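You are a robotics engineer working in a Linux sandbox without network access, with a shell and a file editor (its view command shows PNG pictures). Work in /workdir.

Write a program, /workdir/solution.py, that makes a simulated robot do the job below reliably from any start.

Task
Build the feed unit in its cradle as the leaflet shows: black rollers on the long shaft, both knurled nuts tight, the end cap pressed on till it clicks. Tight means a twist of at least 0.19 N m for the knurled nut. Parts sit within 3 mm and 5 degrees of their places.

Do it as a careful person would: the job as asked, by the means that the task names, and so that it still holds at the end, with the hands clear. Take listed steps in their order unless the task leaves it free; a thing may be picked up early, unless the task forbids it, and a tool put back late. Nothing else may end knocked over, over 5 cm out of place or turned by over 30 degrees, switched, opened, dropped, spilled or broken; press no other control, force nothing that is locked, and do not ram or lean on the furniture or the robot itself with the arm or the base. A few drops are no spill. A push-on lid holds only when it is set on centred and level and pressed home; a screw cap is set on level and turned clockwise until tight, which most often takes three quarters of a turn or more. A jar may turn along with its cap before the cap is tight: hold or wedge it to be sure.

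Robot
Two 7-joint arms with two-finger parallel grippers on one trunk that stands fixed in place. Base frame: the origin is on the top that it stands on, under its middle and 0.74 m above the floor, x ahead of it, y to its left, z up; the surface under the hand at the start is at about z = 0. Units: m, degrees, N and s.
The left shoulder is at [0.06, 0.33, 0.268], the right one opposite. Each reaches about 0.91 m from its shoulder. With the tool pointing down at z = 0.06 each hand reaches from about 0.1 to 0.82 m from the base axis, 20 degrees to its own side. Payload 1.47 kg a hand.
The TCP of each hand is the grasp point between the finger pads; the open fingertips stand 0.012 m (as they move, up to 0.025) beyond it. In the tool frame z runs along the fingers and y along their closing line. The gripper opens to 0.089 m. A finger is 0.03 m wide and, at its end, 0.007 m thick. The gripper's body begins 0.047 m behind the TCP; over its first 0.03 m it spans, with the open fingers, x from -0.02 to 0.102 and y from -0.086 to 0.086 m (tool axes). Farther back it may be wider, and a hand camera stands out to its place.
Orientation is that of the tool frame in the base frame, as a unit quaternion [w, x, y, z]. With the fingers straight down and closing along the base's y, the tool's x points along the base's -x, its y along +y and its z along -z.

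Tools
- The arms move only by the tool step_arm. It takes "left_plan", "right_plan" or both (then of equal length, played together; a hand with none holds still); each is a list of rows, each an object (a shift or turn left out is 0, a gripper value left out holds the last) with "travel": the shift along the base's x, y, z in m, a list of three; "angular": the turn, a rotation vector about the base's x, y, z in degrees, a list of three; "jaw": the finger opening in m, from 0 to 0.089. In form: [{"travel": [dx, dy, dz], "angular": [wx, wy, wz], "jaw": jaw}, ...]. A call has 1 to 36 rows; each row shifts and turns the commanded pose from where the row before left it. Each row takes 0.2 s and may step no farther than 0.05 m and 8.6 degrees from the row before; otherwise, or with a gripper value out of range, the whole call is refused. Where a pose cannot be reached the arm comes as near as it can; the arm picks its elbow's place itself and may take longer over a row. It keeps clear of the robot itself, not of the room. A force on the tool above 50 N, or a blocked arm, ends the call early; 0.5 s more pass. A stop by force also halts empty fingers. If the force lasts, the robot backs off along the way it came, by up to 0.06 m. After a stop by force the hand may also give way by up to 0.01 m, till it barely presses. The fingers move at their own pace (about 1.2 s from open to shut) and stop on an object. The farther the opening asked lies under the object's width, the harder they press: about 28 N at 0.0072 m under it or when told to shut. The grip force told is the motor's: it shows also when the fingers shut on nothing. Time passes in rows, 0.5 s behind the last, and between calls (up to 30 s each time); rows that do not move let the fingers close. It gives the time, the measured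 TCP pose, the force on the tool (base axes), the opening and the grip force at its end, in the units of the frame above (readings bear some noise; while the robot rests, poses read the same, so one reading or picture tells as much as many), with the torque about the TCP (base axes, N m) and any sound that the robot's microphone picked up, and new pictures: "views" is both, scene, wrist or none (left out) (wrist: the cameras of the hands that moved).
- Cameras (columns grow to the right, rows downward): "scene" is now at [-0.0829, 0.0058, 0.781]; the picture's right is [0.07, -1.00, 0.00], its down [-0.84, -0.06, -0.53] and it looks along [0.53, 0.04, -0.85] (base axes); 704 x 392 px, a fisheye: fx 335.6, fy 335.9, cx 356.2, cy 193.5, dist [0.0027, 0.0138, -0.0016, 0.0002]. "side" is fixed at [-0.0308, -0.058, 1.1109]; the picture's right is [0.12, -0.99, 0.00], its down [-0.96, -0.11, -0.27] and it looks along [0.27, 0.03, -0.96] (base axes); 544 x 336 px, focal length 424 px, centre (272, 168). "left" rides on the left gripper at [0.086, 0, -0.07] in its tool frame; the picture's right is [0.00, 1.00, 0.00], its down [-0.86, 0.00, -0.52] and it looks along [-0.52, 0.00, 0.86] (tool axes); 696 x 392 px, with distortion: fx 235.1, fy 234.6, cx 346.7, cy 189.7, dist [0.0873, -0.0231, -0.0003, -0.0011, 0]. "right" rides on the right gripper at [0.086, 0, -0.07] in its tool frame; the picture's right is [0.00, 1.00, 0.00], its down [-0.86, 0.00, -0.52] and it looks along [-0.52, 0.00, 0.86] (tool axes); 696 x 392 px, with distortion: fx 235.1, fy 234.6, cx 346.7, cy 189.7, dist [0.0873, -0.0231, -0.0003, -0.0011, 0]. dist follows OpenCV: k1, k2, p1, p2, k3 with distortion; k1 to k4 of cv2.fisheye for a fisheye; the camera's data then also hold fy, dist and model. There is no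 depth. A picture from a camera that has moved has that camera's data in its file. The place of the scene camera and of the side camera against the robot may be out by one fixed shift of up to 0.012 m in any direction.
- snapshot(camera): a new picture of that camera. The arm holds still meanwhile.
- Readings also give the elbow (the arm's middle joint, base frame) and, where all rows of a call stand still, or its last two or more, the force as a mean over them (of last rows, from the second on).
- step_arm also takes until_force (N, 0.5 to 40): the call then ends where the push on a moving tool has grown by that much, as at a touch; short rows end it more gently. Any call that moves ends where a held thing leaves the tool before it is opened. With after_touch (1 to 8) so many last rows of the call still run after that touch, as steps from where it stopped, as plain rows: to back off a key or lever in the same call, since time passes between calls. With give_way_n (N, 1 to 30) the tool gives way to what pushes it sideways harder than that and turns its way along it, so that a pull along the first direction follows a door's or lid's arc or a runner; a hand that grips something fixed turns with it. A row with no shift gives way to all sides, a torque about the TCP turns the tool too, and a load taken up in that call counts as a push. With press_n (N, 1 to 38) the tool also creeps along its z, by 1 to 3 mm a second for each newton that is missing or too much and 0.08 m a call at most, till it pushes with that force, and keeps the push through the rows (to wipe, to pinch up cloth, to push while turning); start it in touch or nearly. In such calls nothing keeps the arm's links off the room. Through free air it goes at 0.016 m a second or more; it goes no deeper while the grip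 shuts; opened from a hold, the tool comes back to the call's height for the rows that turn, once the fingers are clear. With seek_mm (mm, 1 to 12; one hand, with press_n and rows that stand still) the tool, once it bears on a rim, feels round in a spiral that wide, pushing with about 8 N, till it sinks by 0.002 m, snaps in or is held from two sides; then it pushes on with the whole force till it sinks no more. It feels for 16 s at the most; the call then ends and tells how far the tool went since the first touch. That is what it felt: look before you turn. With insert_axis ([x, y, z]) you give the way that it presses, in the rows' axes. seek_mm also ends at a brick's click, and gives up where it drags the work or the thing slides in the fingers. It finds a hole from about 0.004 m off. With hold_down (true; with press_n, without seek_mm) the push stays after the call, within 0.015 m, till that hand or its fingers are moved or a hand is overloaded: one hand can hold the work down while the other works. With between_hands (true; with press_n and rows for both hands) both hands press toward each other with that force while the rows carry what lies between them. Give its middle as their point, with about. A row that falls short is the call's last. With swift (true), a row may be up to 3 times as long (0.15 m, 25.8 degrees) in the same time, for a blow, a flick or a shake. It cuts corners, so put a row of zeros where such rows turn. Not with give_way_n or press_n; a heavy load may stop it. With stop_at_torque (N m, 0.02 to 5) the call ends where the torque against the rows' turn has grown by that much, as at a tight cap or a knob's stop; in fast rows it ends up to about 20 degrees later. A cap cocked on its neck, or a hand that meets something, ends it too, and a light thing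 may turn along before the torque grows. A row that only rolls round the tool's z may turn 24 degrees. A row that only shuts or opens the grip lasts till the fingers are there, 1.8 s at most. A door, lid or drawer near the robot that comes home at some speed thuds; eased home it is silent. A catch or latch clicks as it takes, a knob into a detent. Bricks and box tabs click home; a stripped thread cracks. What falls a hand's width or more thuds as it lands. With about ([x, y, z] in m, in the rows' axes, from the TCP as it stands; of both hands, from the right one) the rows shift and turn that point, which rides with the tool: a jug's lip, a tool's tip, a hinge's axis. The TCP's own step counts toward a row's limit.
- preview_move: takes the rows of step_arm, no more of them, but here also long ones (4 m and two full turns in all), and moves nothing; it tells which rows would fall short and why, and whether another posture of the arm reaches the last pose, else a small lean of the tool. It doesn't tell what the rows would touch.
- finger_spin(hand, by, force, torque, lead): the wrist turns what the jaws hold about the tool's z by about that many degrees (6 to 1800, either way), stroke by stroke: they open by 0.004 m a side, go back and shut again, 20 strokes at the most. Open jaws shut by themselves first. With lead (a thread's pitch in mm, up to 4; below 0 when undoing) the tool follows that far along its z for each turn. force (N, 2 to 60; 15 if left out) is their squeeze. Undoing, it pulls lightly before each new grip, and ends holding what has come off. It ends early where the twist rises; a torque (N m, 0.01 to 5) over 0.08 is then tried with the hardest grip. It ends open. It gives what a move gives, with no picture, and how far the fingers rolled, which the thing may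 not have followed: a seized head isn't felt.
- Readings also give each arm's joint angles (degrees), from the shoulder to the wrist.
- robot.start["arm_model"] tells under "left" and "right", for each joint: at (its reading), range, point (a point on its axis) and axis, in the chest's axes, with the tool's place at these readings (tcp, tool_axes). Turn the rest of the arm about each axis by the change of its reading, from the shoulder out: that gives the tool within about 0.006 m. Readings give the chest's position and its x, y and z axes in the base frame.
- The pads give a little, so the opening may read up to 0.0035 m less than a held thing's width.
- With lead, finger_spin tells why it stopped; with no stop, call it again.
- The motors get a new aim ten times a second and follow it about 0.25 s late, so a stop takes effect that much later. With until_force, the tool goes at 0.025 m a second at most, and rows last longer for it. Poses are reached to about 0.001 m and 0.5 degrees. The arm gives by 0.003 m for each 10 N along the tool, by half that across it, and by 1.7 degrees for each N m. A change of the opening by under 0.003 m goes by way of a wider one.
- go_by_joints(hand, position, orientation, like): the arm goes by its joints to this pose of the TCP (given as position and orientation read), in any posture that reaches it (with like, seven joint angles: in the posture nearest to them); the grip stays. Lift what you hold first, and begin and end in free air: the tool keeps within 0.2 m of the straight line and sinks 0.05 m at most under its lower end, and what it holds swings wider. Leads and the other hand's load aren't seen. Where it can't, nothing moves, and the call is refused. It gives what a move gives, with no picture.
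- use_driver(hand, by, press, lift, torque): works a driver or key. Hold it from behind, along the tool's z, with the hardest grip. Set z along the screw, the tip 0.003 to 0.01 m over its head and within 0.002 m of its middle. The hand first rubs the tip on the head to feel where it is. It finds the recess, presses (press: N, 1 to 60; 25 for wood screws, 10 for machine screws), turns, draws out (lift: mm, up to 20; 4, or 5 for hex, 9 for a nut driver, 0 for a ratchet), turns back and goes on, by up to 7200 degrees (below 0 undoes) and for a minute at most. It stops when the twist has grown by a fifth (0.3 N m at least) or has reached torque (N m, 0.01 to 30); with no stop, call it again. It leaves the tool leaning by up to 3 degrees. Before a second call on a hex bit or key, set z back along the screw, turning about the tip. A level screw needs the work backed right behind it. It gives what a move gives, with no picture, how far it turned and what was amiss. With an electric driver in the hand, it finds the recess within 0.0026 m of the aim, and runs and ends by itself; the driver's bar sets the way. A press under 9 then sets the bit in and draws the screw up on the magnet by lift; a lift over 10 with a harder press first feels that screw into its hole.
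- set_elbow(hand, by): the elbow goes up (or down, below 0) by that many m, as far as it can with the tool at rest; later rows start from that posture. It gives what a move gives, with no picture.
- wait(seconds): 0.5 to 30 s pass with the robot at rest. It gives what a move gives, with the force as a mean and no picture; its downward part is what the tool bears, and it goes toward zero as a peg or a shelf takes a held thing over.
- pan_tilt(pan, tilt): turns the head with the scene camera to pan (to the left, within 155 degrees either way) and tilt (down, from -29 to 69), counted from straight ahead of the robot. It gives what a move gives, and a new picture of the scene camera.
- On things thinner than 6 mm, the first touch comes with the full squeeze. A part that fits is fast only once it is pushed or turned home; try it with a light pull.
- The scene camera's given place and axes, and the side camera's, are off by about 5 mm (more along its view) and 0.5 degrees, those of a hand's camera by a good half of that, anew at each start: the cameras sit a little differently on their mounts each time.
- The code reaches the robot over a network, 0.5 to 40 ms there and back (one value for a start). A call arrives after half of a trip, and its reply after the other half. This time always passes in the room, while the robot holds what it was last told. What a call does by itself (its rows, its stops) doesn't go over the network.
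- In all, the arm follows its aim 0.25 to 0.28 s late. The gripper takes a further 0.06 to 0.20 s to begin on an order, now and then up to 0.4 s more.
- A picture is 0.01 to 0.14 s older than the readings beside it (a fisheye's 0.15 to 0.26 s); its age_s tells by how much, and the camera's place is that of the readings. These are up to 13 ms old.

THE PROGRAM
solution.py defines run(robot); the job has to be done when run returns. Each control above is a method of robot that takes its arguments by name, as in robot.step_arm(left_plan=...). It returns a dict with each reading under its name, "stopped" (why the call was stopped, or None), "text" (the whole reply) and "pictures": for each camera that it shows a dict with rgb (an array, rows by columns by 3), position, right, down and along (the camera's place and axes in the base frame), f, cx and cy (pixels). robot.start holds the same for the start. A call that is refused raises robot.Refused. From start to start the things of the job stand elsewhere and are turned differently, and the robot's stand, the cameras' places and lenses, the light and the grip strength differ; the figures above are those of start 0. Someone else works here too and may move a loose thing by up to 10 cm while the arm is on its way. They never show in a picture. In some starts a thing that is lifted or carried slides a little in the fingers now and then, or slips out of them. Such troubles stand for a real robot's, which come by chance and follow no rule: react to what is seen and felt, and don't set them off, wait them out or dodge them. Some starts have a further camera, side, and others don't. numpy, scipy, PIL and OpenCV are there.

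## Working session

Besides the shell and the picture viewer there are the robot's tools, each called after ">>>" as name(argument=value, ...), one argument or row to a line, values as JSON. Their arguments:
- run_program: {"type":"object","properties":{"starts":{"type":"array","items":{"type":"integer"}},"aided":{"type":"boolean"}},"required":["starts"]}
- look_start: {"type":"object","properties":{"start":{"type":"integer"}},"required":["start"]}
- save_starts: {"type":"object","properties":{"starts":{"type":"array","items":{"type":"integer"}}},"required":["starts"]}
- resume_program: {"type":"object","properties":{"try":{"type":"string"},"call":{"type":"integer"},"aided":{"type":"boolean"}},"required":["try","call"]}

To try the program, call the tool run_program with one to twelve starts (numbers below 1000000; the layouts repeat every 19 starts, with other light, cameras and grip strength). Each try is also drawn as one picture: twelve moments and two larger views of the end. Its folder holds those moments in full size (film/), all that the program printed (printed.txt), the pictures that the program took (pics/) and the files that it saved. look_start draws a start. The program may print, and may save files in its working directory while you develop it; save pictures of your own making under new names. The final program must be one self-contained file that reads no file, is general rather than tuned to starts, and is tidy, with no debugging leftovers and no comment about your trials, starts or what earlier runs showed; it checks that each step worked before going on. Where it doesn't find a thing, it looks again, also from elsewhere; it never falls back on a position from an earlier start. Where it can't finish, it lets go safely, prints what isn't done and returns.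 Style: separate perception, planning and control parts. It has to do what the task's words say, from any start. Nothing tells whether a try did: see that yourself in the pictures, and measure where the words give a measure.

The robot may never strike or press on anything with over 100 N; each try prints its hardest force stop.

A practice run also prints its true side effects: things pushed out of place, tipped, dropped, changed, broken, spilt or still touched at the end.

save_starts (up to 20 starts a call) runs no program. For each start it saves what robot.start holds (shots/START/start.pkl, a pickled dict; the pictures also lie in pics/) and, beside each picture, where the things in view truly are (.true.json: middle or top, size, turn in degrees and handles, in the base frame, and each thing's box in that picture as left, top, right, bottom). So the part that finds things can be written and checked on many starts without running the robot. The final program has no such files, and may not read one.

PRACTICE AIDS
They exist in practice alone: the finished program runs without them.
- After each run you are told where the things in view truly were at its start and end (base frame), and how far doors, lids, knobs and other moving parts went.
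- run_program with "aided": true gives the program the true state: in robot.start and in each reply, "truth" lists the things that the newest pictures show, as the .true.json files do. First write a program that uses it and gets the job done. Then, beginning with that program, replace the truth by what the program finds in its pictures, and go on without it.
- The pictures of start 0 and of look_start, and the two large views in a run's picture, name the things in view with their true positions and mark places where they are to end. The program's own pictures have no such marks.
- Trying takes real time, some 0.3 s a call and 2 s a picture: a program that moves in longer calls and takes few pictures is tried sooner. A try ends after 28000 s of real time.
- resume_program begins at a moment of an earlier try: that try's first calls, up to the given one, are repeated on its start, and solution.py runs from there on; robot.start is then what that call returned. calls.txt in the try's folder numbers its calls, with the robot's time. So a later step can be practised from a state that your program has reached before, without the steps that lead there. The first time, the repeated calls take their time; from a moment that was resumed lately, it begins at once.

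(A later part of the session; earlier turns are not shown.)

>>> run_program(
  starts=[112,113,114,115,116,117,118,119,120,121,122,129],
)

```text
start 112: the program ran to its end; ended at 1317 s after 687 calls; force stops 0; side effects: none; picture: runs/032_start112/film.png
truly, at the start (base frame, m): lower frame middle [0.472, 0.07, 0.054], turned -91.0 degrees; top plate middle [0.451, -0.112, 0.005], turned -92.0 degrees; flanged bush middle [0.378, 0.14, 0.009], turned -79.0 degrees; flanged bush middle [0.158, -0.047, 0.009], turned 95.0 degrees; flanged bush middle [0.405, 0.094, 0.009], turned 91.0 degrees; flanged bush middle [0.341, -0.204, 0.009], turned -132.0 degrees; long drive shaft middle [0.392, 0.274, 0.068], turned -90.0 degrees; short idler shaft middle [0.392, 0.226, 0.056], turned -90.0 degrees; spacer sleeve middle [0.233, -0.02, 0.006], turned 46.0 degrees; rubber roller middle [0.317, -0.26, 0.01], turned -174.0 degrees; spacer sleeve middle [0.269, -0.315, 0.006], turned 81.0 degrees; rubber roller middle [0.204, -0.247, 0.01], turned 102.0 degrees; spacer sleeve middle [0.194, -0.164, 0.006], turned 102.0 degrees; nylon roller middle [0.255, -0.165, 0.01], turned -132.0 degrees; spacer sleeve middle [0.476, -0.236, 0.006], turned -96.0 degrees; nylon roller middle [0.216, -0.09, 0.01], turned 86.0 degrees
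truly, at the end (base frame, m): lower frame middle [0.322, -0.025, 0.062], turned -90.0 degrees; top plate middle [0.322, -0.025, 0.1], turned -90.0 degrees; flanged bush middle [0.322, -0.041, 0.019], turned -88.0 degrees; flanged bush middle [0.322, -0.01, 0.104], turned 75.0 degrees; flanged bush middle [0.322, -0.009, 0.019], turned 89.0 degrees; flanged bush middle [0.322, -0.041, 0.104], turned -110.0 degrees; long drive shaft middle [0.322, -0.01, 0.073], turned -130.0 degrees; short idler shaft middle [0.322, -0.041, 0.061], turned -129.0 degrees; spacer sleeve middle [0.322, -0.01, 0.034], turned 51.0 degrees; rubber roller middle [0.322, -0.01, 0.05], turned -170.0 degrees; spacer sleeve middle [0.322, -0.01, 0.066], turned 135.0 degrees; rubber roller middle [0.322, -0.01, 0.082], turned 124.0 degrees; spacer sleeve middle [0.322, -0.041, 0.034], turned 62.0 degrees; nylon roller middle [0.322, -0.041, 0.05], turned -125.0 degrees; spacer sleeve middle [0.322, -0.041, 0.066], turned -52.0 degrees; nylon roller middle [0.322, -0.041, 0.082], turned 77.0 degrees
Fitted: lower frame
Fitted: flanged bush
Fitted: flanged bush
Fitted: long shaft
Fitted: short shaft
Fitted: spacer sleeve
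Fitted: spacer sleeve
Fitted: black roller
Fitted: white roller
Fitted: spacer sleeve
Fitted: spacer sleeve
Fitted: black roller
Fitted: white roller
Fitted: top plate
Fitted: flanged bush
Fitted: flanged bush
Fitted: knurled nut
Fitted: knurled nut
Fitted: belt pulley
Fitted: end cap
The feed unit is built.

start 113: the program ran to its end; ended at 1626 s after 917 calls; force stops 0; side effects: none; picture: runs/032_start113/film.png
truly, at the start (base frame, m): lower frame middle [0.475, -0.009, 0.054], turned -94.0 degrees; top plate middle [0.468, -0.231, 0.005], turned -80.0 degrees; flanged bush middle [0.231, -0.186, 0.009], turned -81.0 degrees; flanged bush middle [0.418, -0.056, 0.009], turned -127.0 degrees; flanged bush middle [0.148, -0.13, 0.009], turned -23.0 degrees; flanged bush middle [0.362, 0.011, 0.009], turned 56.0 degrees; long drive shaft middle [0.392, 0.174, 0.068], turned -90.0 degrees; short idler shaft middle [0.392, 0.126, 0.056], turned -90.0 degrees; spacer sleeve middle [0.252, -0.316, 0.006], turned 152.0 degrees; rubber roller middle [0.266, -0.416, 0.01], turned -99.0 degrees; spacer sleeve middle [0.363, -0.473, 0.006], turned -68.0 degrees; rubber roller middle [0.389, -0.228, 0.01], turned -62.0 degrees; spacer sleeve middle [0.231, -0.266, 0.006], turned -81.0 degrees; spacer sleeve middle [0.296, -0.464, 0.006], turned 91.0 degrees; nylon roller middle [0.552, -0.42, 0.01], turned -95.0 degrees; belt pulley middle [0.375, -0.309, 0.007], turned 82.0 degrees
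truly, at the end (base frame, m): lower frame middle [0.322, -0.125, 0.062], turned -90.0 degrees; top plate middle [0.322, -0.124, 0.1], turned -90.0 degrees; flanged bush middle [0.322, -0.14, 0.104], turned -121.0 degrees; flanged bush middle [0.322, -0.14, 0.019], turned -129.0 degrees; flanged bush middle [0.322, -0.109, 0.104], turned -46.0 degrees; flanged bush middle [0.322, -0.11, 0.019], turned 45.0 degrees; long drive shaft middle [0.322, -0.109, 0.073], turned -106.0 degrees; short idler shaft middle [0.322, -0.14, 0.061], turned -110.0 degrees; spacer sleeve middle [0.322, -0.14, 0.066], turned 136.0 degrees; rubber roller middle [0.322, -0.109, 0.05], turned -86.0 degrees; spacer sleeve middle [0.322, -0.14, 0.034], turned -23.0 degrees; rubber roller middle [0.322, -0.109, 0.082], turned 17.0 degrees; spacer sleeve middle [0.322, -0.109, 0.066], turned -55.0 degrees; nylon roller middle [0.322, -0.14, 0.05], turned 96.0 degrees; spacer sleeve middle [0.322, -0.109, 0.034], turned 154.0 degrees; nylon roller middle [0.322, -0.14, 0.082], turned -55.0 degrees
Fitted: lower frame
Fitted: flanged bush
Fitted: flanged bush
Fitted: long shaft
Fitted: short shaft
Fitted: spacer sleeve
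Fitted: spacer sleeve
Fitted: black roller
Fitted: white roller
Fitted: spacer sleeve
At the spacer sleeve: the spacer sleeve is no longer where it was
Fitted: spacer sleeve
Fitted: black roller
Fitted: white roller
Fitted: top plate
Fitted: flanged bush
Fitted: flanged bush
Fitted: knurled nut
At the knurled nut: the knurled nut slipped out of the fingers
Fitted: knurled nut
Fitted: belt pulley
Fitted: end cap
The feed unit is built.

start 114: the program ran to its end; ended at 1251 s after 646 calls; force stops 0; side effects: none; picture: runs/032_start114/film.png
truly, at the start (base frame, m): lower frame middle [0.474, 0.237, 0.054], turned -87.0 degrees; top plate middle [0.466, -0.137, 0.005], turned -88.0 degrees; flanged bush middle [0.247, 0.241, 0.009], turned 103.0 degrees; flanged bush middle [0.129, 0.007, 0.009], turned -19.0 degrees; flanged bush middle [0.189, 0.032, 0.009], turned 157.0 degrees; flanged bush middle [0.238, -0.087, 0.009], turned 41.0 degrees; long drive shaft middle [0.392, 0.274, 0.068], turned -90.0 degrees; short idler shaft middle [0.392, 0.226, 0.056], turned -90.0 degrees; spacer sleeve middle [0.253, -0.271, 0.006], turned -40.0 degrees; rubber roller middle [0.167, -0.089, 0.01], turned -125.0 degrees; spacer sleeve middle [0.396, -0.123, 0.006], turned -153.0 degrees; rubber roller middle [0.189, -0.293, 0.01], turned -40.0 degrees; spacer sleeve middle [0.346, -0.281, 0.006], turned -91.0 degrees; nylon roller middle [0.426, 0.073, 0.01], turned -117.0 degrees; spacer sleeve middle [0.401, -0.344, 0.006], turned -88.0 degrees; nylon roller middle [0.487, 0.005, 0.01], turned -79.0 degrees
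truly, at the end (base frame, m): lower frame middle [0.322, -0.025, 0.062], turned -90.0 degrees; top plate middle [0.322, -0.025, 0.1], turned -90.0 degrees; flanged bush middle [0.322, -0.01, 0.019], turned 75.0 degrees; flanged bush middle [0.322, -0.041, 0.104], turned -73.0 degrees; flanged bush middle [0.322, -0.041, 0.019], turned 165.0 degrees; flanged bush middle [0.322, -0.009, 0.104], turned 14.0 degrees; long drive shaft middle [0.322, -0.009, 0.073], turned -130.0 degrees; short idler shaft middle [0.322, -0.041, 0.061], turned -120.0 degrees; spacer sleeve middle [0.322, -0.01, 0.034], turned -15.0 degrees; rubber roller middle [0.322, -0.01, 0.05], turned -101.0 degrees; spacer sleeve middle [0.322, -0.041, 0.034], turned 142.0 degrees; rubber roller middle [0.322, -0.009, 0.082], turned 0.0 degrees; spacer sleeve middle [0.322, -0.01, 0.066], turned -43.0 degrees; nylon roller middle [0.322, -0.041, 0.05], turned -137.0 degrees; spacer sleeve middle [0.322, -0.041, 0.066], turned -32.0 degrees; nylon roller middle [0.322, -0.041, 0.082], turned -69.0 degrees
Fitted: lower frame
Fitted: flanged bush
Fitted: flanged bush
Fitted: long shaft
Fitted: short shaft
Fitted: spacer sleeve
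Fitted: spacer sleeve
Fitted: black roller
Fitted: white roller
Fitted: spacer sleeve
Fitted: spacer sleeve
Fitted: black roller
Fitted: white roller
Fitted: top plate
Fitted: flanged bush
Fitted: flanged bush
Fitted: knurled nut
Fitted: knurled nut
Fitted: belt pulley
Fitted: end cap
The feed unit is built.

start 115: the program ran to its end; ended at 1370 s after 741 calls; force stops 0; side effects: none; picture: runs/032_start115/film.png
truly, at the start (base frame, m): lower frame middle [0.44, 0.033, 0.054], turned 92.0 degrees; top plate middle [0.386, -0.282, 0.005], turned 80.0 degrees; flanged bush middle [0.429, 0.173, 0.009], turned 161.0 degrees; flanged bush middle [0.064, 0.087, 0.009], turned 61.0 degrees; flanged bush middle [0.214, 0.304, 0.009], turned 59.0 degrees; flanged bush middle [0.211, 0.17, 0.009], turned 57.0 degrees; long drive shaft middle [0.392, 0.274, 0.068], turned -90.0 degrees; short idler shaft middle [0.392, 0.226, 0.056], turned -90.0 degrees; spacer sleeve middle [0.259, -0.135, 0.006], turned 136.0 degrees; rubber roller middle [0.246, -0.191, 0.01], turned 85.0 degrees; spacer sleeve middle [0.229, 0.069, 0.006], turned -28.0 degrees; rubber roller middle [0.56, -0.311, 0.01], turned -14.0 degrees; spacer sleeve middle [0.183, -0.257, 0.006], turned -62.0 degrees; nylon roller middle [0.452, -0.12, 0.01], turned -43.0 degrees; spacer sleeve middle [0.206, -0.045, 0.006], turned -110.0 degrees; nylon roller middle [0.273, -0.305, 0.01], turned 80.0 degrees
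truly, at the end (base frame, m): lower frame middle [0.322, -0.025, 0.062], turned 90.0 degrees; top plate middle [0.322, -0.025, 0.1], turned 90.0 degrees; flanged bush middle [0.322, -0.01, 0.019], turned 134.0 degrees; flanged bush middle [0.322, -0.04, 0.019], turned -15.0 degrees; flanged bush middle [0.322, -0.04, 0.104], turned -52.0 degrees; flanged bush middle [0.323, -0.009, 0.104], turned 6.0 degrees; long drive shaft middle [0.322, -0.009, 0.073], turned -127.0 degrees; short idler shaft middle [0.322, -0.04, 0.061], turned -120.0 degrees; spacer sleeve middle [0.322, -0.04, 0.034], turned -178.0 degrees; rubber roller middle [0.322, -0.01, 0.05], turned 96.0 degrees; spacer sleeve middle [0.322, -0.04, 0.066], turned -62.0 degrees; rubber roller middle [0.322, -0.009, 0.082], turned 35.0 degrees; spacer sleeve middle [0.322, -0.01, 0.066], turned -52.0 degrees; nylon roller middle [0.322, -0.04, 0.082], turned -31.0 degrees; spacer sleeve middle [0.322, -0.01, 0.034], turned -106.0 degrees; nylon roller middle [0.322, -0.04, 0.05], turned 100.0 degrees
Fitted: lower frame
Fitted: flanged bush
Fitted: flanged bush
Fitted: long shaft
Fitted: short shaft
Fitted: spacer sleeve
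Fitted: spacer sleeve
At the black roller: the left hand did not get to [ 0.246 -0.19   0.15 ] (out of reach)
Fitted: black roller
Fitted: white roller
Fitted: spacer sleeve
Fitted: spacer sleeve
Fitted: black roller
Fitted: white roller
Fitted: top plate
Fitted: flanged bush
Fitted: flanged bush
Fitted: knurled nut
Fitted: knurled nut
Fitted: belt pulley
Fitted: end cap
The feed unit is built.

start 116: the program ran to its end; ended at 1262 s after 660 calls; force stops 0; side effects: none; picture: runs/032_start116/film.png
truly, at the start (base frame, m): lower frame middle [0.482, 0.076, 0.054], turned -96.0 degrees; top plate middle [0.48, -0.122, 0.005], turned -109.0 degrees; flanged bush middle [0.181, 0.087, 0.009], turned 83.0 degrees; flanged bush middle [0.583, 0.234, 0.009], turned 147.0 degrees; flanged bush middle [0.246, 0.068, 0.009], turned 102.0 degrees; flanged bush middle [0.422, 0.014, 0.009], turned 56.0 degrees; long drive shaft middle [0.392, 0.274, 0.068], turned -90.0 degrees; short idler shaft middle [0.392, 0.226, 0.056], turned -90.0 degrees; spacer sleeve middle [0.22, 0.006, 0.006], turned -92.0 degrees; rubber roller middle [0.383, 0.089, 0.01], turned 157.0 degrees; spacer sleeve middle [0.344, -0.342, 0.006], turned -26.0 degrees; rubber roller middle [0.231, -0.048, 0.01], turned 179.0 degrees; spacer sleeve middle [0.327, -0.257, 0.006], turned 88.0 degrees; nylon roller middle [0.349, -0.164, 0.01], turned 146.0 degrees; spacer sleeve middle [0.475, -0.249, 0.006], turned -95.0 degrees; nylon roller middle [0.392, -0.055, 0.01], turned -141.0 degrees
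truly, at the end (base frame, m): lower frame middle [0.322, -0.025, 0.062], turned -90.0 degrees; top plate middle [0.322, -0.025, 0.1], turned -91.0 degrees; flanged bush middle [0.323, -0.009, 0.104], turned 46.0 degrees; flanged bush middle [0.322, -0.041, 0.104], turned 126.0 degrees; flanged bush middle [0.322, -0.04, 0.019], turned 105.0 degrees; flanged bush middle [0.322, -0.01, 0.019], turned 46.0 degrees; long drive shaft middle [0.323, -0.01, 0.073], turned -130.0 degrees; short idler shaft middle [0.322, -0.04, 0.061], turned -120.0 degrees; spacer sleeve middle [0.323, -0.01, 0.034], turned -111.0 degrees; rubber roller middle [0.323, -0.01, 0.082], turned -173.0 degrees; spacer sleeve middle [0.323, -0.04, 0.066], turned 27.0 degrees; rubber roller middle [0.322, -0.01, 0.05], turned 178.0 degrees; spacer sleeve middle [0.322, -0.04, 0.034], turned 84.0 degrees; nylon roller middle [0.323, -0.04, 0.05], turned 146.0 degrees; spacer sleeve middle [0.322, -0.01, 0.066], turned -57.0 degrees; nylon roller middle [0.322, -0.04, 0.082], turned 138.0 degrees
Fitted: lower frame
Fitted: flanged bush
Fitted: flanged bush
Fitted: long shaft
Fitted: short shaft
Fitted: spacer sleeve
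Fitted: spacer sleeve
Fitted: black roller
Fitted: white roller
Fitted: spacer sleeve
Fitted: spacer sleeve
Fitted: black roller
Fitted: white roller
Fitted: top plate
Fitted: flanged bush
Fitted: flanged bush
Fitted: knurled nut
Fitted: knurled nut
Fitted: belt pulley
Fitted: end cap
The feed unit is built.

start 117: the program ran to its end; ended at 1740 s after 712 calls; force stops 0; side effects: none; picture: runs/032_start117/film.png
truly, at the start (base frame, m): lower frame middle [0.193, -0.342, 0.054], turned -78.0 degrees; top plate middle [0.399, -0.496, 0.005], turned 173.0 degrees; flanged bush middle [0.435, -0.327, 0.009], turned -124.0 degrees; flanged bush middle [0.305, -0.04, 0.009], turned -13.0 degrees; flanged bush middle [0.447, -0.232, 0.009], turned -114.0 degrees; flanged bush middle [0.443, -0.171, 0.009], turned 63.0 degrees; long drive shaft middle [0.392, -0.026, 0.068], turned -90.0 degrees; short idler shaft middle [0.392, -0.074, 0.056], turned -90.0 degrees; spacer sleeve middle [0.252, -0.581, 0.006], turned 40.0 degrees; rubber roller middle [0.162, -0.507, 0.01], turned -157.0 degrees; spacer sleeve middle [0.257, -0.249, 0.006], turned -99.0 degrees; rubber roller middle [0.27, -0.528, 0.01], turned 110.0 degrees; spacer sleeve middle [0.135, -0.615, 0.006], turned -127.0 degrees; nylon roller middle [0.466, -0.598, 0.01], turned -3.0 degrees; spacer sleeve middle [0.473, -0.423, 0.006], turned -145.0 degrees; nylon roller middle [0.407, -0.417, 0.01], turned 105.0 degrees
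truly, at the end (base frame, m): lower frame middle [0.322, -0.325, 0.062], turned 90.0 degrees; top plate middle [0.322, -0.324, 0.1], turned -90.0 degrees; flanged bush middle [0.322, -0.34, 0.104], turned -125.0 degrees; flanged bush middle [0.322, -0.309, 0.104], turned -52.0 degrees; flanged bush middle [0.322, -0.309, 0.019], turned -127.0 degrees; flanged bush middle [0.322, -0.34, 0.019], turned 36.0 degrees; long drive shaft middle [0.322, -0.309, 0.073], turned -130.0 degrees; short idler shaft middle [0.322, -0.34, 0.061], turned -129.0 degrees; spacer sleeve middle [0.322, -0.309, 0.066], turned 98.0 degrees; rubber roller middle [0.322, -0.309, 0.082], turned -97.0 degrees; spacer sleeve middle [0.322, -0.309, 0.034], turned -120.0 degrees; rubber roller middle [0.322, -0.309, 0.05], turned 163.0 degrees; spacer sleeve middle [0.322, -0.34, 0.066], turned -57.0 degrees; nylon roller middle [0.322, -0.34, 0.05], turned 30.0 degrees; spacer sleeve middle [0.322, -0.34, 0.034], turned -146.0 degrees; nylon roller middle [0.322, -0.34, 0.082], turned 104.0 degrees
At the lower frame: the knurled nut is no longer where it was
Fitted: lower frame
Fitted: flanged bush
Fitted: flanged bush
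Fitted: long shaft
Fitted: short shaft
Fitted: spacer sleeve
Fitted: spacer sleeve
Fitted: black roller
Fitted: white roller
Fitted: spacer sleeve
Fitted: spacer sleeve
Fitted: black roller
Fitted: white roller
Fitted: top plate
Fitted: flanged bush
Fitted: flanged bush
Fitted: knurled nut
Stopped: a knurled nut does not screw down tight. Not done: knurled nut, belt pulley, end cap.

start 118: the program ran to its end; ended at 1471 s after 746 calls; force stops 0; side effects: none; picture: runs/032_start118/film.png
truly, at the start (base frame, m): lower frame middle [0.449, 0.068, 0.054], turned -87.0 degrees; top plate middle [0.463, -0.134, 0.005], turned -89.0 degrees; flanged bush middle [0.121, -0.022, 0.009], turned -171.0 degrees; flanged bush middle [0.263, -0.192, 0.009], turned 89.0 degrees; flanged bush middle [0.151, 0.244, 0.009], turned 9.0 degrees; flanged bush middle [0.246, 0.247, 0.009], turned 59.0 degrees; long drive shaft middle [0.392, 0.274, 0.068], turned -90.0 degrees; short idler shaft middle [0.392, 0.226, 0.056], turned -90.0 degrees; spacer sleeve middle [0.442, -0.28, 0.006], turned 159.0 degrees; rubber roller middle [0.393, -0.264, 0.01], turned 171.0 degrees; spacer sleeve middle [0.188, -0.213, 0.006], turned 115.0 degrees; rubber roller middle [0.143, -0.09, 0.01], turned -163.0 degrees; spacer sleeve middle [0.422, -0.323, 0.006], turned 40.0 degrees; nylon roller middle [0.301, -0.303, 0.01], turned -174.0 degrees; spacer sleeve middle [0.229, -0.128, 0.006], turned 75.0 degrees; nylon roller middle [0.181, -0.163, 0.01], turned -34.0 degrees
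truly, at the end (base frame, m): lower frame middle [0.322, -0.025, 0.062], turned -90.0 degrees; top plate middle [0.322, -0.025, 0.1], turned -90.0 degrees; flanged bush middle [0.322, -0.009, 0.104], turned 164.0 degrees; flanged bush middle [0.322, -0.04, 0.019], turned 101.0 degrees; flanged bush middle [0.322, -0.009, 0.019], turned -31.0 degrees; flanged bush middle [0.322, -0.04, 0.104], turned 28.0 degrees; long drive shaft middle [0.322, -0.009, 0.073], turned -130.0 degrees; short idler shaft middle [0.322, -0.04, 0.061], turned -130.0 degrees; spacer sleeve middle [0.322, -0.04, 0.066], turned -118.0 degrees; rubber roller middle [0.322, -0.009, 0.082], turned -149.0 degrees; spacer sleeve middle [0.322, -0.009, 0.034], turned 131.0 degrees; rubber roller middle [0.322, -0.009, 0.05], turned -154.0 degrees; spacer sleeve middle [0.322, -0.009, 0.066], turned 97.0 degrees; nylon roller middle [0.322, -0.04, 0.082], turned -124.0 degrees; spacer sleeve middle [0.322, -0.04, 0.034], turned 93.0 degrees; nylon roller middle [0.322, -0.04, 0.05], turned -57.0 degrees
At the lower frame: the spacer sleeve is no longer where it was
Fitted: lower frame
Fitted: flanged bush
Fitted: flanged bush
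Fitted: long shaft
Fitted: short shaft
Fitted: spacer sleeve
Fitted: spacer sleeve
Fitted: black roller
Fitted: white roller
Fitted: spacer sleeve
Fitted: spacer sleeve
Fitted: black roller
Fitted: white roller
Fitted: top plate
Fitted: flanged bush
Fitted: flanged bush
Fitted: knurled nut
Fitted: knurled nut
Fitted: belt pulley
Fitted: end cap
The feed unit is built.

start 119: the program ran to its end; ended at 1292 s after 675 calls; force stops 0; side effects: none; picture: runs/032_start119/film.png
truly, at the start (base frame, m): lower frame middle [0.464, -0.231, 0.054], turned -79.0 degrees; top plate middle [0.475, -0.435, 0.005], turned -84.0 degrees; flanged bush middle [0.414, -0.432, 0.009], turned -39.0 degrees; flanged bush middle [0.185, -0.367, 0.009], turned 49.0 degrees; flanged bush middle [0.357, -0.12, 0.009], turned -135.0 degrees; flanged bush middle [0.397, -0.324, 0.009], turned -42.0 degrees; long drive shaft middle [0.392, -0.026, 0.068], turned -90.0 degrees; short idler shaft middle [0.392, -0.074, 0.056], turned -90.0 degrees; spacer sleeve middle [0.343, -0.19, 0.006], turned 2.0 degrees; rubber roller middle [0.421, -0.607, 0.01], turned -29.0 degrees; spacer sleeve middle [0.245, -0.668, 0.006], turned 145.0 degrees; rubber roller middle [0.147, -0.467, 0.01], turned 110.0 degrees; spacer sleeve middle [0.225, -0.354, 0.006], turned 5.0 degrees; nylon roller middle [0.384, -0.553, 0.01], turned 9.0 degrees; spacer sleeve middle [0.197, -0.435, 0.006], turned -134.0 degrees; nylon roller middle [0.283, -0.473, 0.01], turned 138.0 degrees
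truly, at the end (base frame, m): lower frame middle [0.322, -0.325, 0.062], turned -90.0 degrees; top plate middle [0.322, -0.325, 0.1], turned -91.0 degrees; flanged bush middle [0.322, -0.309, 0.019], turned -17.0 degrees; flanged bush middle [0.322, -0.34, 0.019], turned 61.0 degrees; flanged bush middle [0.322, -0.309, 0.104], turned -136.0 degrees; flanged bush middle [0.322, -0.34, 0.104], turned 5.0 degrees; long drive shaft middle [0.322, -0.309, 0.073], turned -129.0 degrees; short idler shaft middle [0.322, -0.341, 0.061], turned -128.0 degrees; spacer sleeve middle [0.323, -0.34, 0.066], turned -81.0 degrees; rubber roller middle [0.322, -0.309, 0.05], turned 9.0 degrees; spacer sleeve middle [0.322, -0.341, 0.034], turned -173.0 degrees; rubber roller middle [0.322, -0.309, 0.082], turned 170.0 degrees; spacer sleeve middle [0.322, -0.309, 0.034], turned 13.0 degrees; nylon roller middle [0.323, -0.34, 0.082], turned 39.0 degrees; spacer sleeve middle [0.322, -0.309, 0.066], turned -89.0 degrees; nylon roller middle [0.323, -0.341, 0.05], turned 164.0 degrees
Fitted: lower frame
Fitted: flanged bush
Fitted: flanged bush
Fitted: long shaft
Fitted: short shaft
Fitted: spacer sleeve
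Fitted: spacer sleeve
Fitted: black roller
Fitted: white roller
Fitted: spacer sleeve
Fitted: spacer sleeve
Fitted: black roller
Fitted: white roller
Fitted: top plate
Fitted: flanged bush
Fitted: flanged bush
Fitted: knurled nut
Fitted: knurled nut
Fitted: belt pulley
Fitted: end cap
The feed unit is built.

start 120: the program ran to its end; ended at 2190 s after 1272 calls; force stops 0; side effects: none; picture: runs/032_start120/film.png
truly, at the start (base frame, m): lower frame middle [0.119, -0.098, 0.054], turned 161.0 degrees; top plate middle [0.425, -0.313, 0.005], turned -116.0 degrees; flanged bush middle [0.341, 0.053, 0.009], turned 14.0 degrees; flanged bush middle [0.331, 0.134, 0.009], turned 118.0 degrees; flanged bush middle [0.234, -0.145, 0.009], turned -8.0 degrees; flanged bush middle [0.148, 0.111, 0.009], turned 92.0 degrees; long drive shaft middle [0.392, 0.174, 0.068], turned -90.0 degrees; short idler shaft middle [0.392, 0.126, 0.056], turned -90.0 degrees; spacer sleeve middle [0.407, -0.195, 0.006], turned -59.0 degrees; rubber roller middle [0.449, -0.068, 0.01], turned 12.0 degrees; spacer sleeve middle [0.511, -0.413, 0.006], turned -84.0 degrees; rubber roller middle [0.417, -0.143, 0.01], turned -122.0 degrees; spacer sleeve middle [0.137, -0.214, 0.006], turned -91.0 degrees; nylon roller middle [0.436, -0.012, 0.01], turned 43.0 degrees; spacer sleeve middle [0.361, -0.418, 0.006], turned -56.0 degrees; nylon roller middle [0.212, -0.327, 0.01], turned 61.0 degrees
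truly, at the end (base frame, m): lower frame middle [0.322, -0.125, 0.062], turned 90.0 degrees; top plate middle [0.322, -0.124, 0.1], turned -90.0 degrees; flanged bush middle [0.322, -0.14, 0.104], turned -105.0 degrees; flanged bush middle [0.322, -0.109, 0.104], turned 105.0 degrees; flanged bush middle [0.322, -0.14, 0.019], turned -145.0 degrees; flanged bush middle [0.322, -0.11, 0.019], turned 49.0 degrees; long drive shaft middle [0.322, -0.109, 0.073], turned -122.0 degrees; short idler shaft middle [0.322, -0.14, 0.061], turned -121.0 degrees; rubber roller middle [0.322, -0.109, 0.082], turned 21.0 degrees; rubber roller middle [0.322, -0.109, 0.05], turned -130.0 degrees; nylon roller middle [0.323, -0.14, 0.05], turned 20.0 degrees; nylon roller middle [0.323, -0.14, 0.082], turned 104.0 degrees; belt pulley middle [0.322, -0.109, 0.12], turned 17.0 degrees; knurled nut middle [0.322, -0.185, 0.112], turned -61.0 degrees; knurled nut middle [0.322, -0.065, 0.112], turned 143.0 degrees; bearing roller middle [0.208, -0.681, 0.013], turned -90.0 degrees
At the lower frame: the spacer sleeve is no longer where it was
Fitted: lower frame
Fitted: flanged bush
At the flanged bush: the flanged bush slipped out of the fingers
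At the flanged bush: the flanged bush slipped out of the fingers
Fitted: flanged bush
Fitted: long shaft
Fitted: short shaft
Fitted: spacer sleeve
Fitted: spacer sleeve
Fitted: black roller
Fitted: white roller
Fitted: spacer sleeve
Fitted: spacer sleeve
Fitted: black roller
Fitted: white roller
Fitted: top plate
Fitted: flanged bush
At the flanged bush: the flanged bush slipped out of the fingers
At the flanged bush: the flanged bush slipped out of the fingers
Fitted: flanged bush
Fitted: knurled nut
Fitted: knurled nut
Fitted: belt pulley
Fitted: end cap
The feed unit is built.

start 121: the program ran to its end; ended at 1516 s after 824 calls; force stops 0; side effects: none; picture: runs/032_start121/film.png
truly, at the start (base frame, m): lower frame middle [0.459, -0.071, 0.054], turned -112.0 degrees; top plate middle [0.221, -0.33, 0.005], turned -50.0 degrees; flanged bush middle [0.2, -0.053, 0.009], turned 6.0 degrees; flanged bush middle [0.399, -0.211, 0.009], turned 62.0 degrees; flanged bush middle [0.49, 0.146, 0.009], turned -28.0 degrees; flanged bush middle [0.494, 0.056, 0.009], turned 148.0 degrees; long drive shaft middle [0.392, 0.174, 0.068], turned -90.0 degrees; short idler shaft middle [0.392, 0.126, 0.056], turned -90.0 degrees; spacer sleeve middle [0.371, -0.004, 0.006], turned -107.0 degrees; rubber roller middle [0.27, -0.453, 0.01], turned -136.0 degrees; spacer sleeve middle [0.446, -0.258, 0.006], turned 165.0 degrees; rubber roller middle [0.365, -0.284, 0.01], turned 95.0 degrees; nylon roller middle [0.207, -0.176, 0.01], turned -63.0 degrees; spacer sleeve middle [0.329, -0.426, 0.006], turned -8.0 degrees; nylon roller middle [0.493, -0.293, 0.01], turned 132.0 degrees; belt pulley middle [0.458, -0.444, 0.007], turned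 -126.0 degrees
truly, at the end (base frame, m): lower frame middle [0.322, -0.125, 0.062], turned -90.0 degrees; top plate middle [0.322, -0.125, 0.1], turned -90.0 degrees; flanged bush middle [0.321, -0.11, 0.019], turned 15.0 degrees; flanged bush middle [0.322, -0.141, 0.104], turned 123.0 degrees; flanged bush middle [0.322, -0.11, 0.104], turned -45.0 degrees; flanged bush middle [0.322, -0.141, 0.019], turned 118.0 degrees; long drive shaft middle [0.322, -0.11, 0.073], turned -121.0 degrees; short idler shaft middle [0.322, -0.141, 0.061], turned -120.0 degrees; spacer sleeve middle [0.321, -0.11, 0.034], turned -105.0 degrees; rubber roller middle [0.321, -0.11, 0.05], turned -70.0 degrees; spacer sleeve middle [0.322, -0.11, 0.066], turned -177.0 degrees; rubber roller middle [0.322, -0.11, 0.082], turned 128.0 degrees; nylon roller middle [0.322, -0.141, 0.05], turned -74.0 degrees; spacer sleeve middle [0.322, -0.141, 0.034], turned 39.0 degrees; nylon roller middle [0.322, -0.14, 0.082], turned 163.0 degrees; belt pulley middle [0.322, -0.109, 0.12], turned -76.0 degrees
Fitted: lower frame
At the flanged bush: the flanged bush is no longer where it was
Fitted: flanged bush
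Fitted: flanged bush
Fitted: long shaft
Fitted: short shaft
Fitted: spacer sleeve
At the spacer sleeve: the spacer sleeve slipped out of the fingers
Fitted: spacer sleeve
Fitted: black roller
Fitted: white roller
Fitted: spacer sleeve
Fitted: spacer sleeve
Fitted: black roller
Fitted: white roller
Fitted: top plate
Fitted: flanged bush
Fitted: flanged bush
Fitted: knurled nut
Fitted: knurled nut
Fitted: belt pulley
Fitted: end cap
The feed unit is built.

start 122: the program ran to its end; ended at 2428 s after 1336 calls; force stops 4, the hardest at 50 N; side effects: none; picture: runs/032_start122/film.png
truly, at the start (base frame, m): lower frame middle [0.475, 0.106, 0.054], turned -78.0 degrees; top plate middle [0.463, -0.075, 0.005], turned -90.0 degrees; flanged bush middle [0.203, 0.001, 0.009], turned 143.0 degrees; flanged bush middle [0.238, 0.303, 0.009], turned -169.0 degrees; flanged bush middle [0.222, 0.064, 0.009], turned -111.0 degrees; flanged bush middle [0.35, 0.207, 0.009], turned 127.0 degrees; long drive shaft middle [0.392, 0.274, 0.068], turned -90.0 degrees; short idler shaft middle [0.392, 0.226, 0.056], turned -90.0 degrees; spacer sleeve middle [0.404, -0.003, 0.006], turned 87.0 degrees; rubber roller middle [0.459, -0.2, 0.01], turned 124.0 degrees; spacer sleeve middle [0.231, -0.254, 0.006], turned 127.0 degrees; rubber roller middle [0.459, -0.317, 0.01], turned 178.0 degrees; spacer sleeve middle [0.138, -0.164, 0.006], turned 41.0 degrees; nylon roller middle [0.157, -0.289, 0.01], turned -9.0 degrees; spacer sleeve middle [0.444, -0.265, 0.006], turned -89.0 degrees; nylon roller middle [0.356, -0.161, 0.01], turned 176.0 degrees
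truly, at the end (base frame, m): lower frame middle [0.322, -0.025, 0.062], turned -90.0 degrees; top plate middle [0.322, -0.025, 0.1], turned -90.0 degrees; flanged bush middle [0.322, -0.04, 0.019], turned 151.0 degrees; flanged bush middle [0.322, -0.009, 0.019], turned 135.0 degrees; flanged bush middle [0.322, -0.01, 0.104], turned -105.0 degrees; flanged bush middle [0.322, -0.04, 0.104], turned -173.0 degrees; long drive shaft middle [0.322, -0.009, 0.073], turned -77.0 degrees; short idler shaft middle [0.322, -0.04, 0.061], turned -121.0 degrees; spacer sleeve middle [0.322, -0.04, 0.034], turned 75.0 degrees; rubber roller middle [0.322, -0.009, 0.05], turned 132.0 degrees; spacer sleeve middle [0.322, -0.009, 0.034], turned 135.0 degrees; rubber roller middle [0.322, -0.009, 0.082], turned -132.0 degrees; spacer sleeve middle [0.322, -0.04, 0.066], turned 26.0 degrees; nylon roller middle [0.322, -0.04, 0.05], turned 0.0 degrees; spacer sleeve middle [0.322, -0.009, 0.066], turned -41.0 degrees; nylon roller middle [0.322, -0.04, 0.082], turned -174.0 degrees
Fitted: lower frame
Fitted: flanged bush
Fitted: flanged bush
At the long shaft: it has slid in the fingers
At the long shaft: the long shaft slipped out of the fingers
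At the long shaft: the long shaft slipped out of the fingers
At the long shaft: the left hand did not get to [ 0.323 -0.01   0.172] (stopped in row 3 (left hand): the force on the tool passed its limit at 50 N (the readings are from after the stop); the commanded pose is now the measured one)
At the long shaft: the left hand did not get to [ 0.322 -0.01   0.173] (stopped in row 3 (left hand): the force on the tool passed its limit at 50 N (the readings are from after the stop); the commanded pose is now the measured one)
At the long shaft: it has not stayed in its place
Fitted: long shaft
Fitted: short shaft
Fitted: spacer sleeve
Fitted: spacer sleeve
Fitted: black roller
Fitted: white roller
Fitted: spacer sleeve
Fitted: spacer sleeve
Fitted: black roller
Fitted: white roller
Fitted: top plate
Fitted: flanged bush
Fitted: flanged bush
Fitted: knurled nut
Fitted: knurled nut
Fitted: belt pulley
Fitted: end cap
The feed unit is built.

start 129: the program ran to its end; ended at 1359 s after 736 calls; force stops 0; side effects: none; picture: runs/032_start129/film.png
truly, at the start (base frame, m): lower frame middle [0.412, 0.154, 0.054], turned -108.0 degrees; top plate middle [0.402, -0.324, 0.005], turned -91.0 degrees; flanged bush middle [0.199, 0.019, 0.009], turned 18.0 degrees; flanged bush middle [0.122, 0.014, 0.009], turned 68.0 degrees; flanged bush middle [0.298, 0.288, 0.009], turned 126.0 degrees; flanged bush middle [0.378, 0.024, 0.009], turned 167.0 degrees; long drive shaft middle [0.342, 0.224, 0.068], turned -90.0 degrees; short idler shaft middle [0.342, 0.176, 0.056], turned -90.0 degrees; spacer sleeve middle [0.036, -0.217, 0.006], turned -45.0 degrees; rubber roller middle [0.327, -0.209, 0.01], turned 169.0 degrees; spacer sleeve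 middle [0.212, -0.256, 0.006], turned -121.0 degrees; rubber roller middle [0.174, -0.134, 0.01], turned 151.0 degrees; spacer sleeve middle [0.084, -0.128, 0.006], turned 160.0 degrees; nylon roller middle [0.217, -0.302, 0.01], turned 19.0 degrees; spacer sleeve middle [0.162, -0.034, 0.006], turned 131.0 degrees; nylon roller middle [0.271, -0.367, 0.01], turned -129.0 degrees
truly, at the end (base frame, m): lower frame middle [0.272, -0.075, 0.062], turned -90.0 degrees; top plate middle [0.272, -0.075, 0.1], turned -90.0 degrees; flanged bush middle [0.272, -0.09, 0.019], turned -15.0 degrees; flanged bush middle [0.272, -0.059, 0.104], turned 15.0 degrees; flanged bush middle [0.272, -0.091, 0.104], turned 76.0 degrees; flanged bush middle [0.272, -0.06, 0.019], turned 177.0 degrees; long drive shaft middle [0.272, -0.059, 0.073], turned -101.0 degrees; short idler shaft middle [0.272, -0.09, 0.061], turned -102.0 degrees; spacer sleeve middle [0.272, -0.09, 0.066], turned -176.0 degrees; rubber roller middle [0.272, -0.06, 0.05], turned 130.0 degrees; spacer sleeve middle [0.272, -0.06, 0.066], turned 11.0 degrees; rubber roller middle [0.272, -0.059, 0.082], turned 71.0 degrees; spacer sleeve middle [0.272, -0.09, 0.034], turned 135.0 degrees; nylon roller middle [0.272, -0.09, 0.082], turned 39.0 degrees; spacer sleeve middle [0.272, -0.06, 0.034], turned 125.0 degrees; nylon roller middle [0.272, -0.09, 0.05], turned -68.0 degrees
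Fitted: lower frame
Fitted: flanged bush
Fitted: flanged bush
Fitted: long shaft
Fitted: short shaft
Fitted: spacer sleeve
Fitted: spacer sleeve
Fitted: black roller
Fitted: white roller
Fitted: spacer sleeve
Fitted: spacer sleeve
Fitted: black roller
Fitted: white roller
Fitted: top plate
Fitted: flanged bush
Fitted: flanged bush
Fitted: knurled nut
Fitted: knurled nut
Fitted: belt pulley
Fitted: end cap
The feed unit is built.
```

```bash
cd /workdir; ls runs/032_start117; tail -n 45 runs/032_start117/calls.txt | cut -c1-260; ls runs/032_start117/pics | tail -n 8; ls runs/032_start117/film
```

```text
calls.txt
film
film.png
pics
printed.txt
solution.py
668 1000.8 s step_arm
669 1063.2 s finger_spin
670 1123.8 s finger_spin
671 1160.8 s finger_spin
672 1161.5 s step_arm
673 1162.6 s step_arm
674 1166.1 s step_arm
675 1166.8 s step_arm
676 1166.9 s preview_move
677 1170.0 s step_arm
678 1171.1 s set_elbow
679 1175.5 s step_arm
680 1176.5 s wait
681 1176.5 s snapshot
682 1177.3 s step_arm
683 1178.7 s step_arm
684 1179.4 s step_arm
685 1180.5 s step_arm
686 1180.6 s preview_move
687 1186.5 s step_arm
688 1187.5 s wait
689 1187.5 s snapshot
690 1189.0 s step_arm
691 1189.7 s step_arm
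692 1190.4 s step_arm
693 1191.1 s step_arm
694 1191.8 s step_arm
695 1192.5 s step_arm
696 1194.5 s step_arm
697 1201.4 s step_arm
698 1206.7 s step_arm
699 1269.7 s finger_spin
700 1329.3 s finger_spin
701 1393.9 s finger_spin
702 1453.1 s finger_spin
703 1518.6 s finger_spin
704 1587.9 s finger_spin
705 1655.0 s finger_spin
706 1728.7 s finger_spin
707 1729.4 s step_arm
708 1730.7 s step_arm
709 1734.2 s step_arm
710 1734.9 s step_arm
711 1734.9 s preview_move
712 1739.6 s step_arm
708_right.json
708_right.png
716_right.json
716_right.png
737_right.json
737_right.png
746_right.json
746_right.png
00_0s.png
01_39s.png
02_93s.png
03_137s.png
04_225s.png
05_320s.png
06_494s.png
07_691s.png
08_857s.png
09_1063s.png
10_1394s.png
11_1740s.png
```

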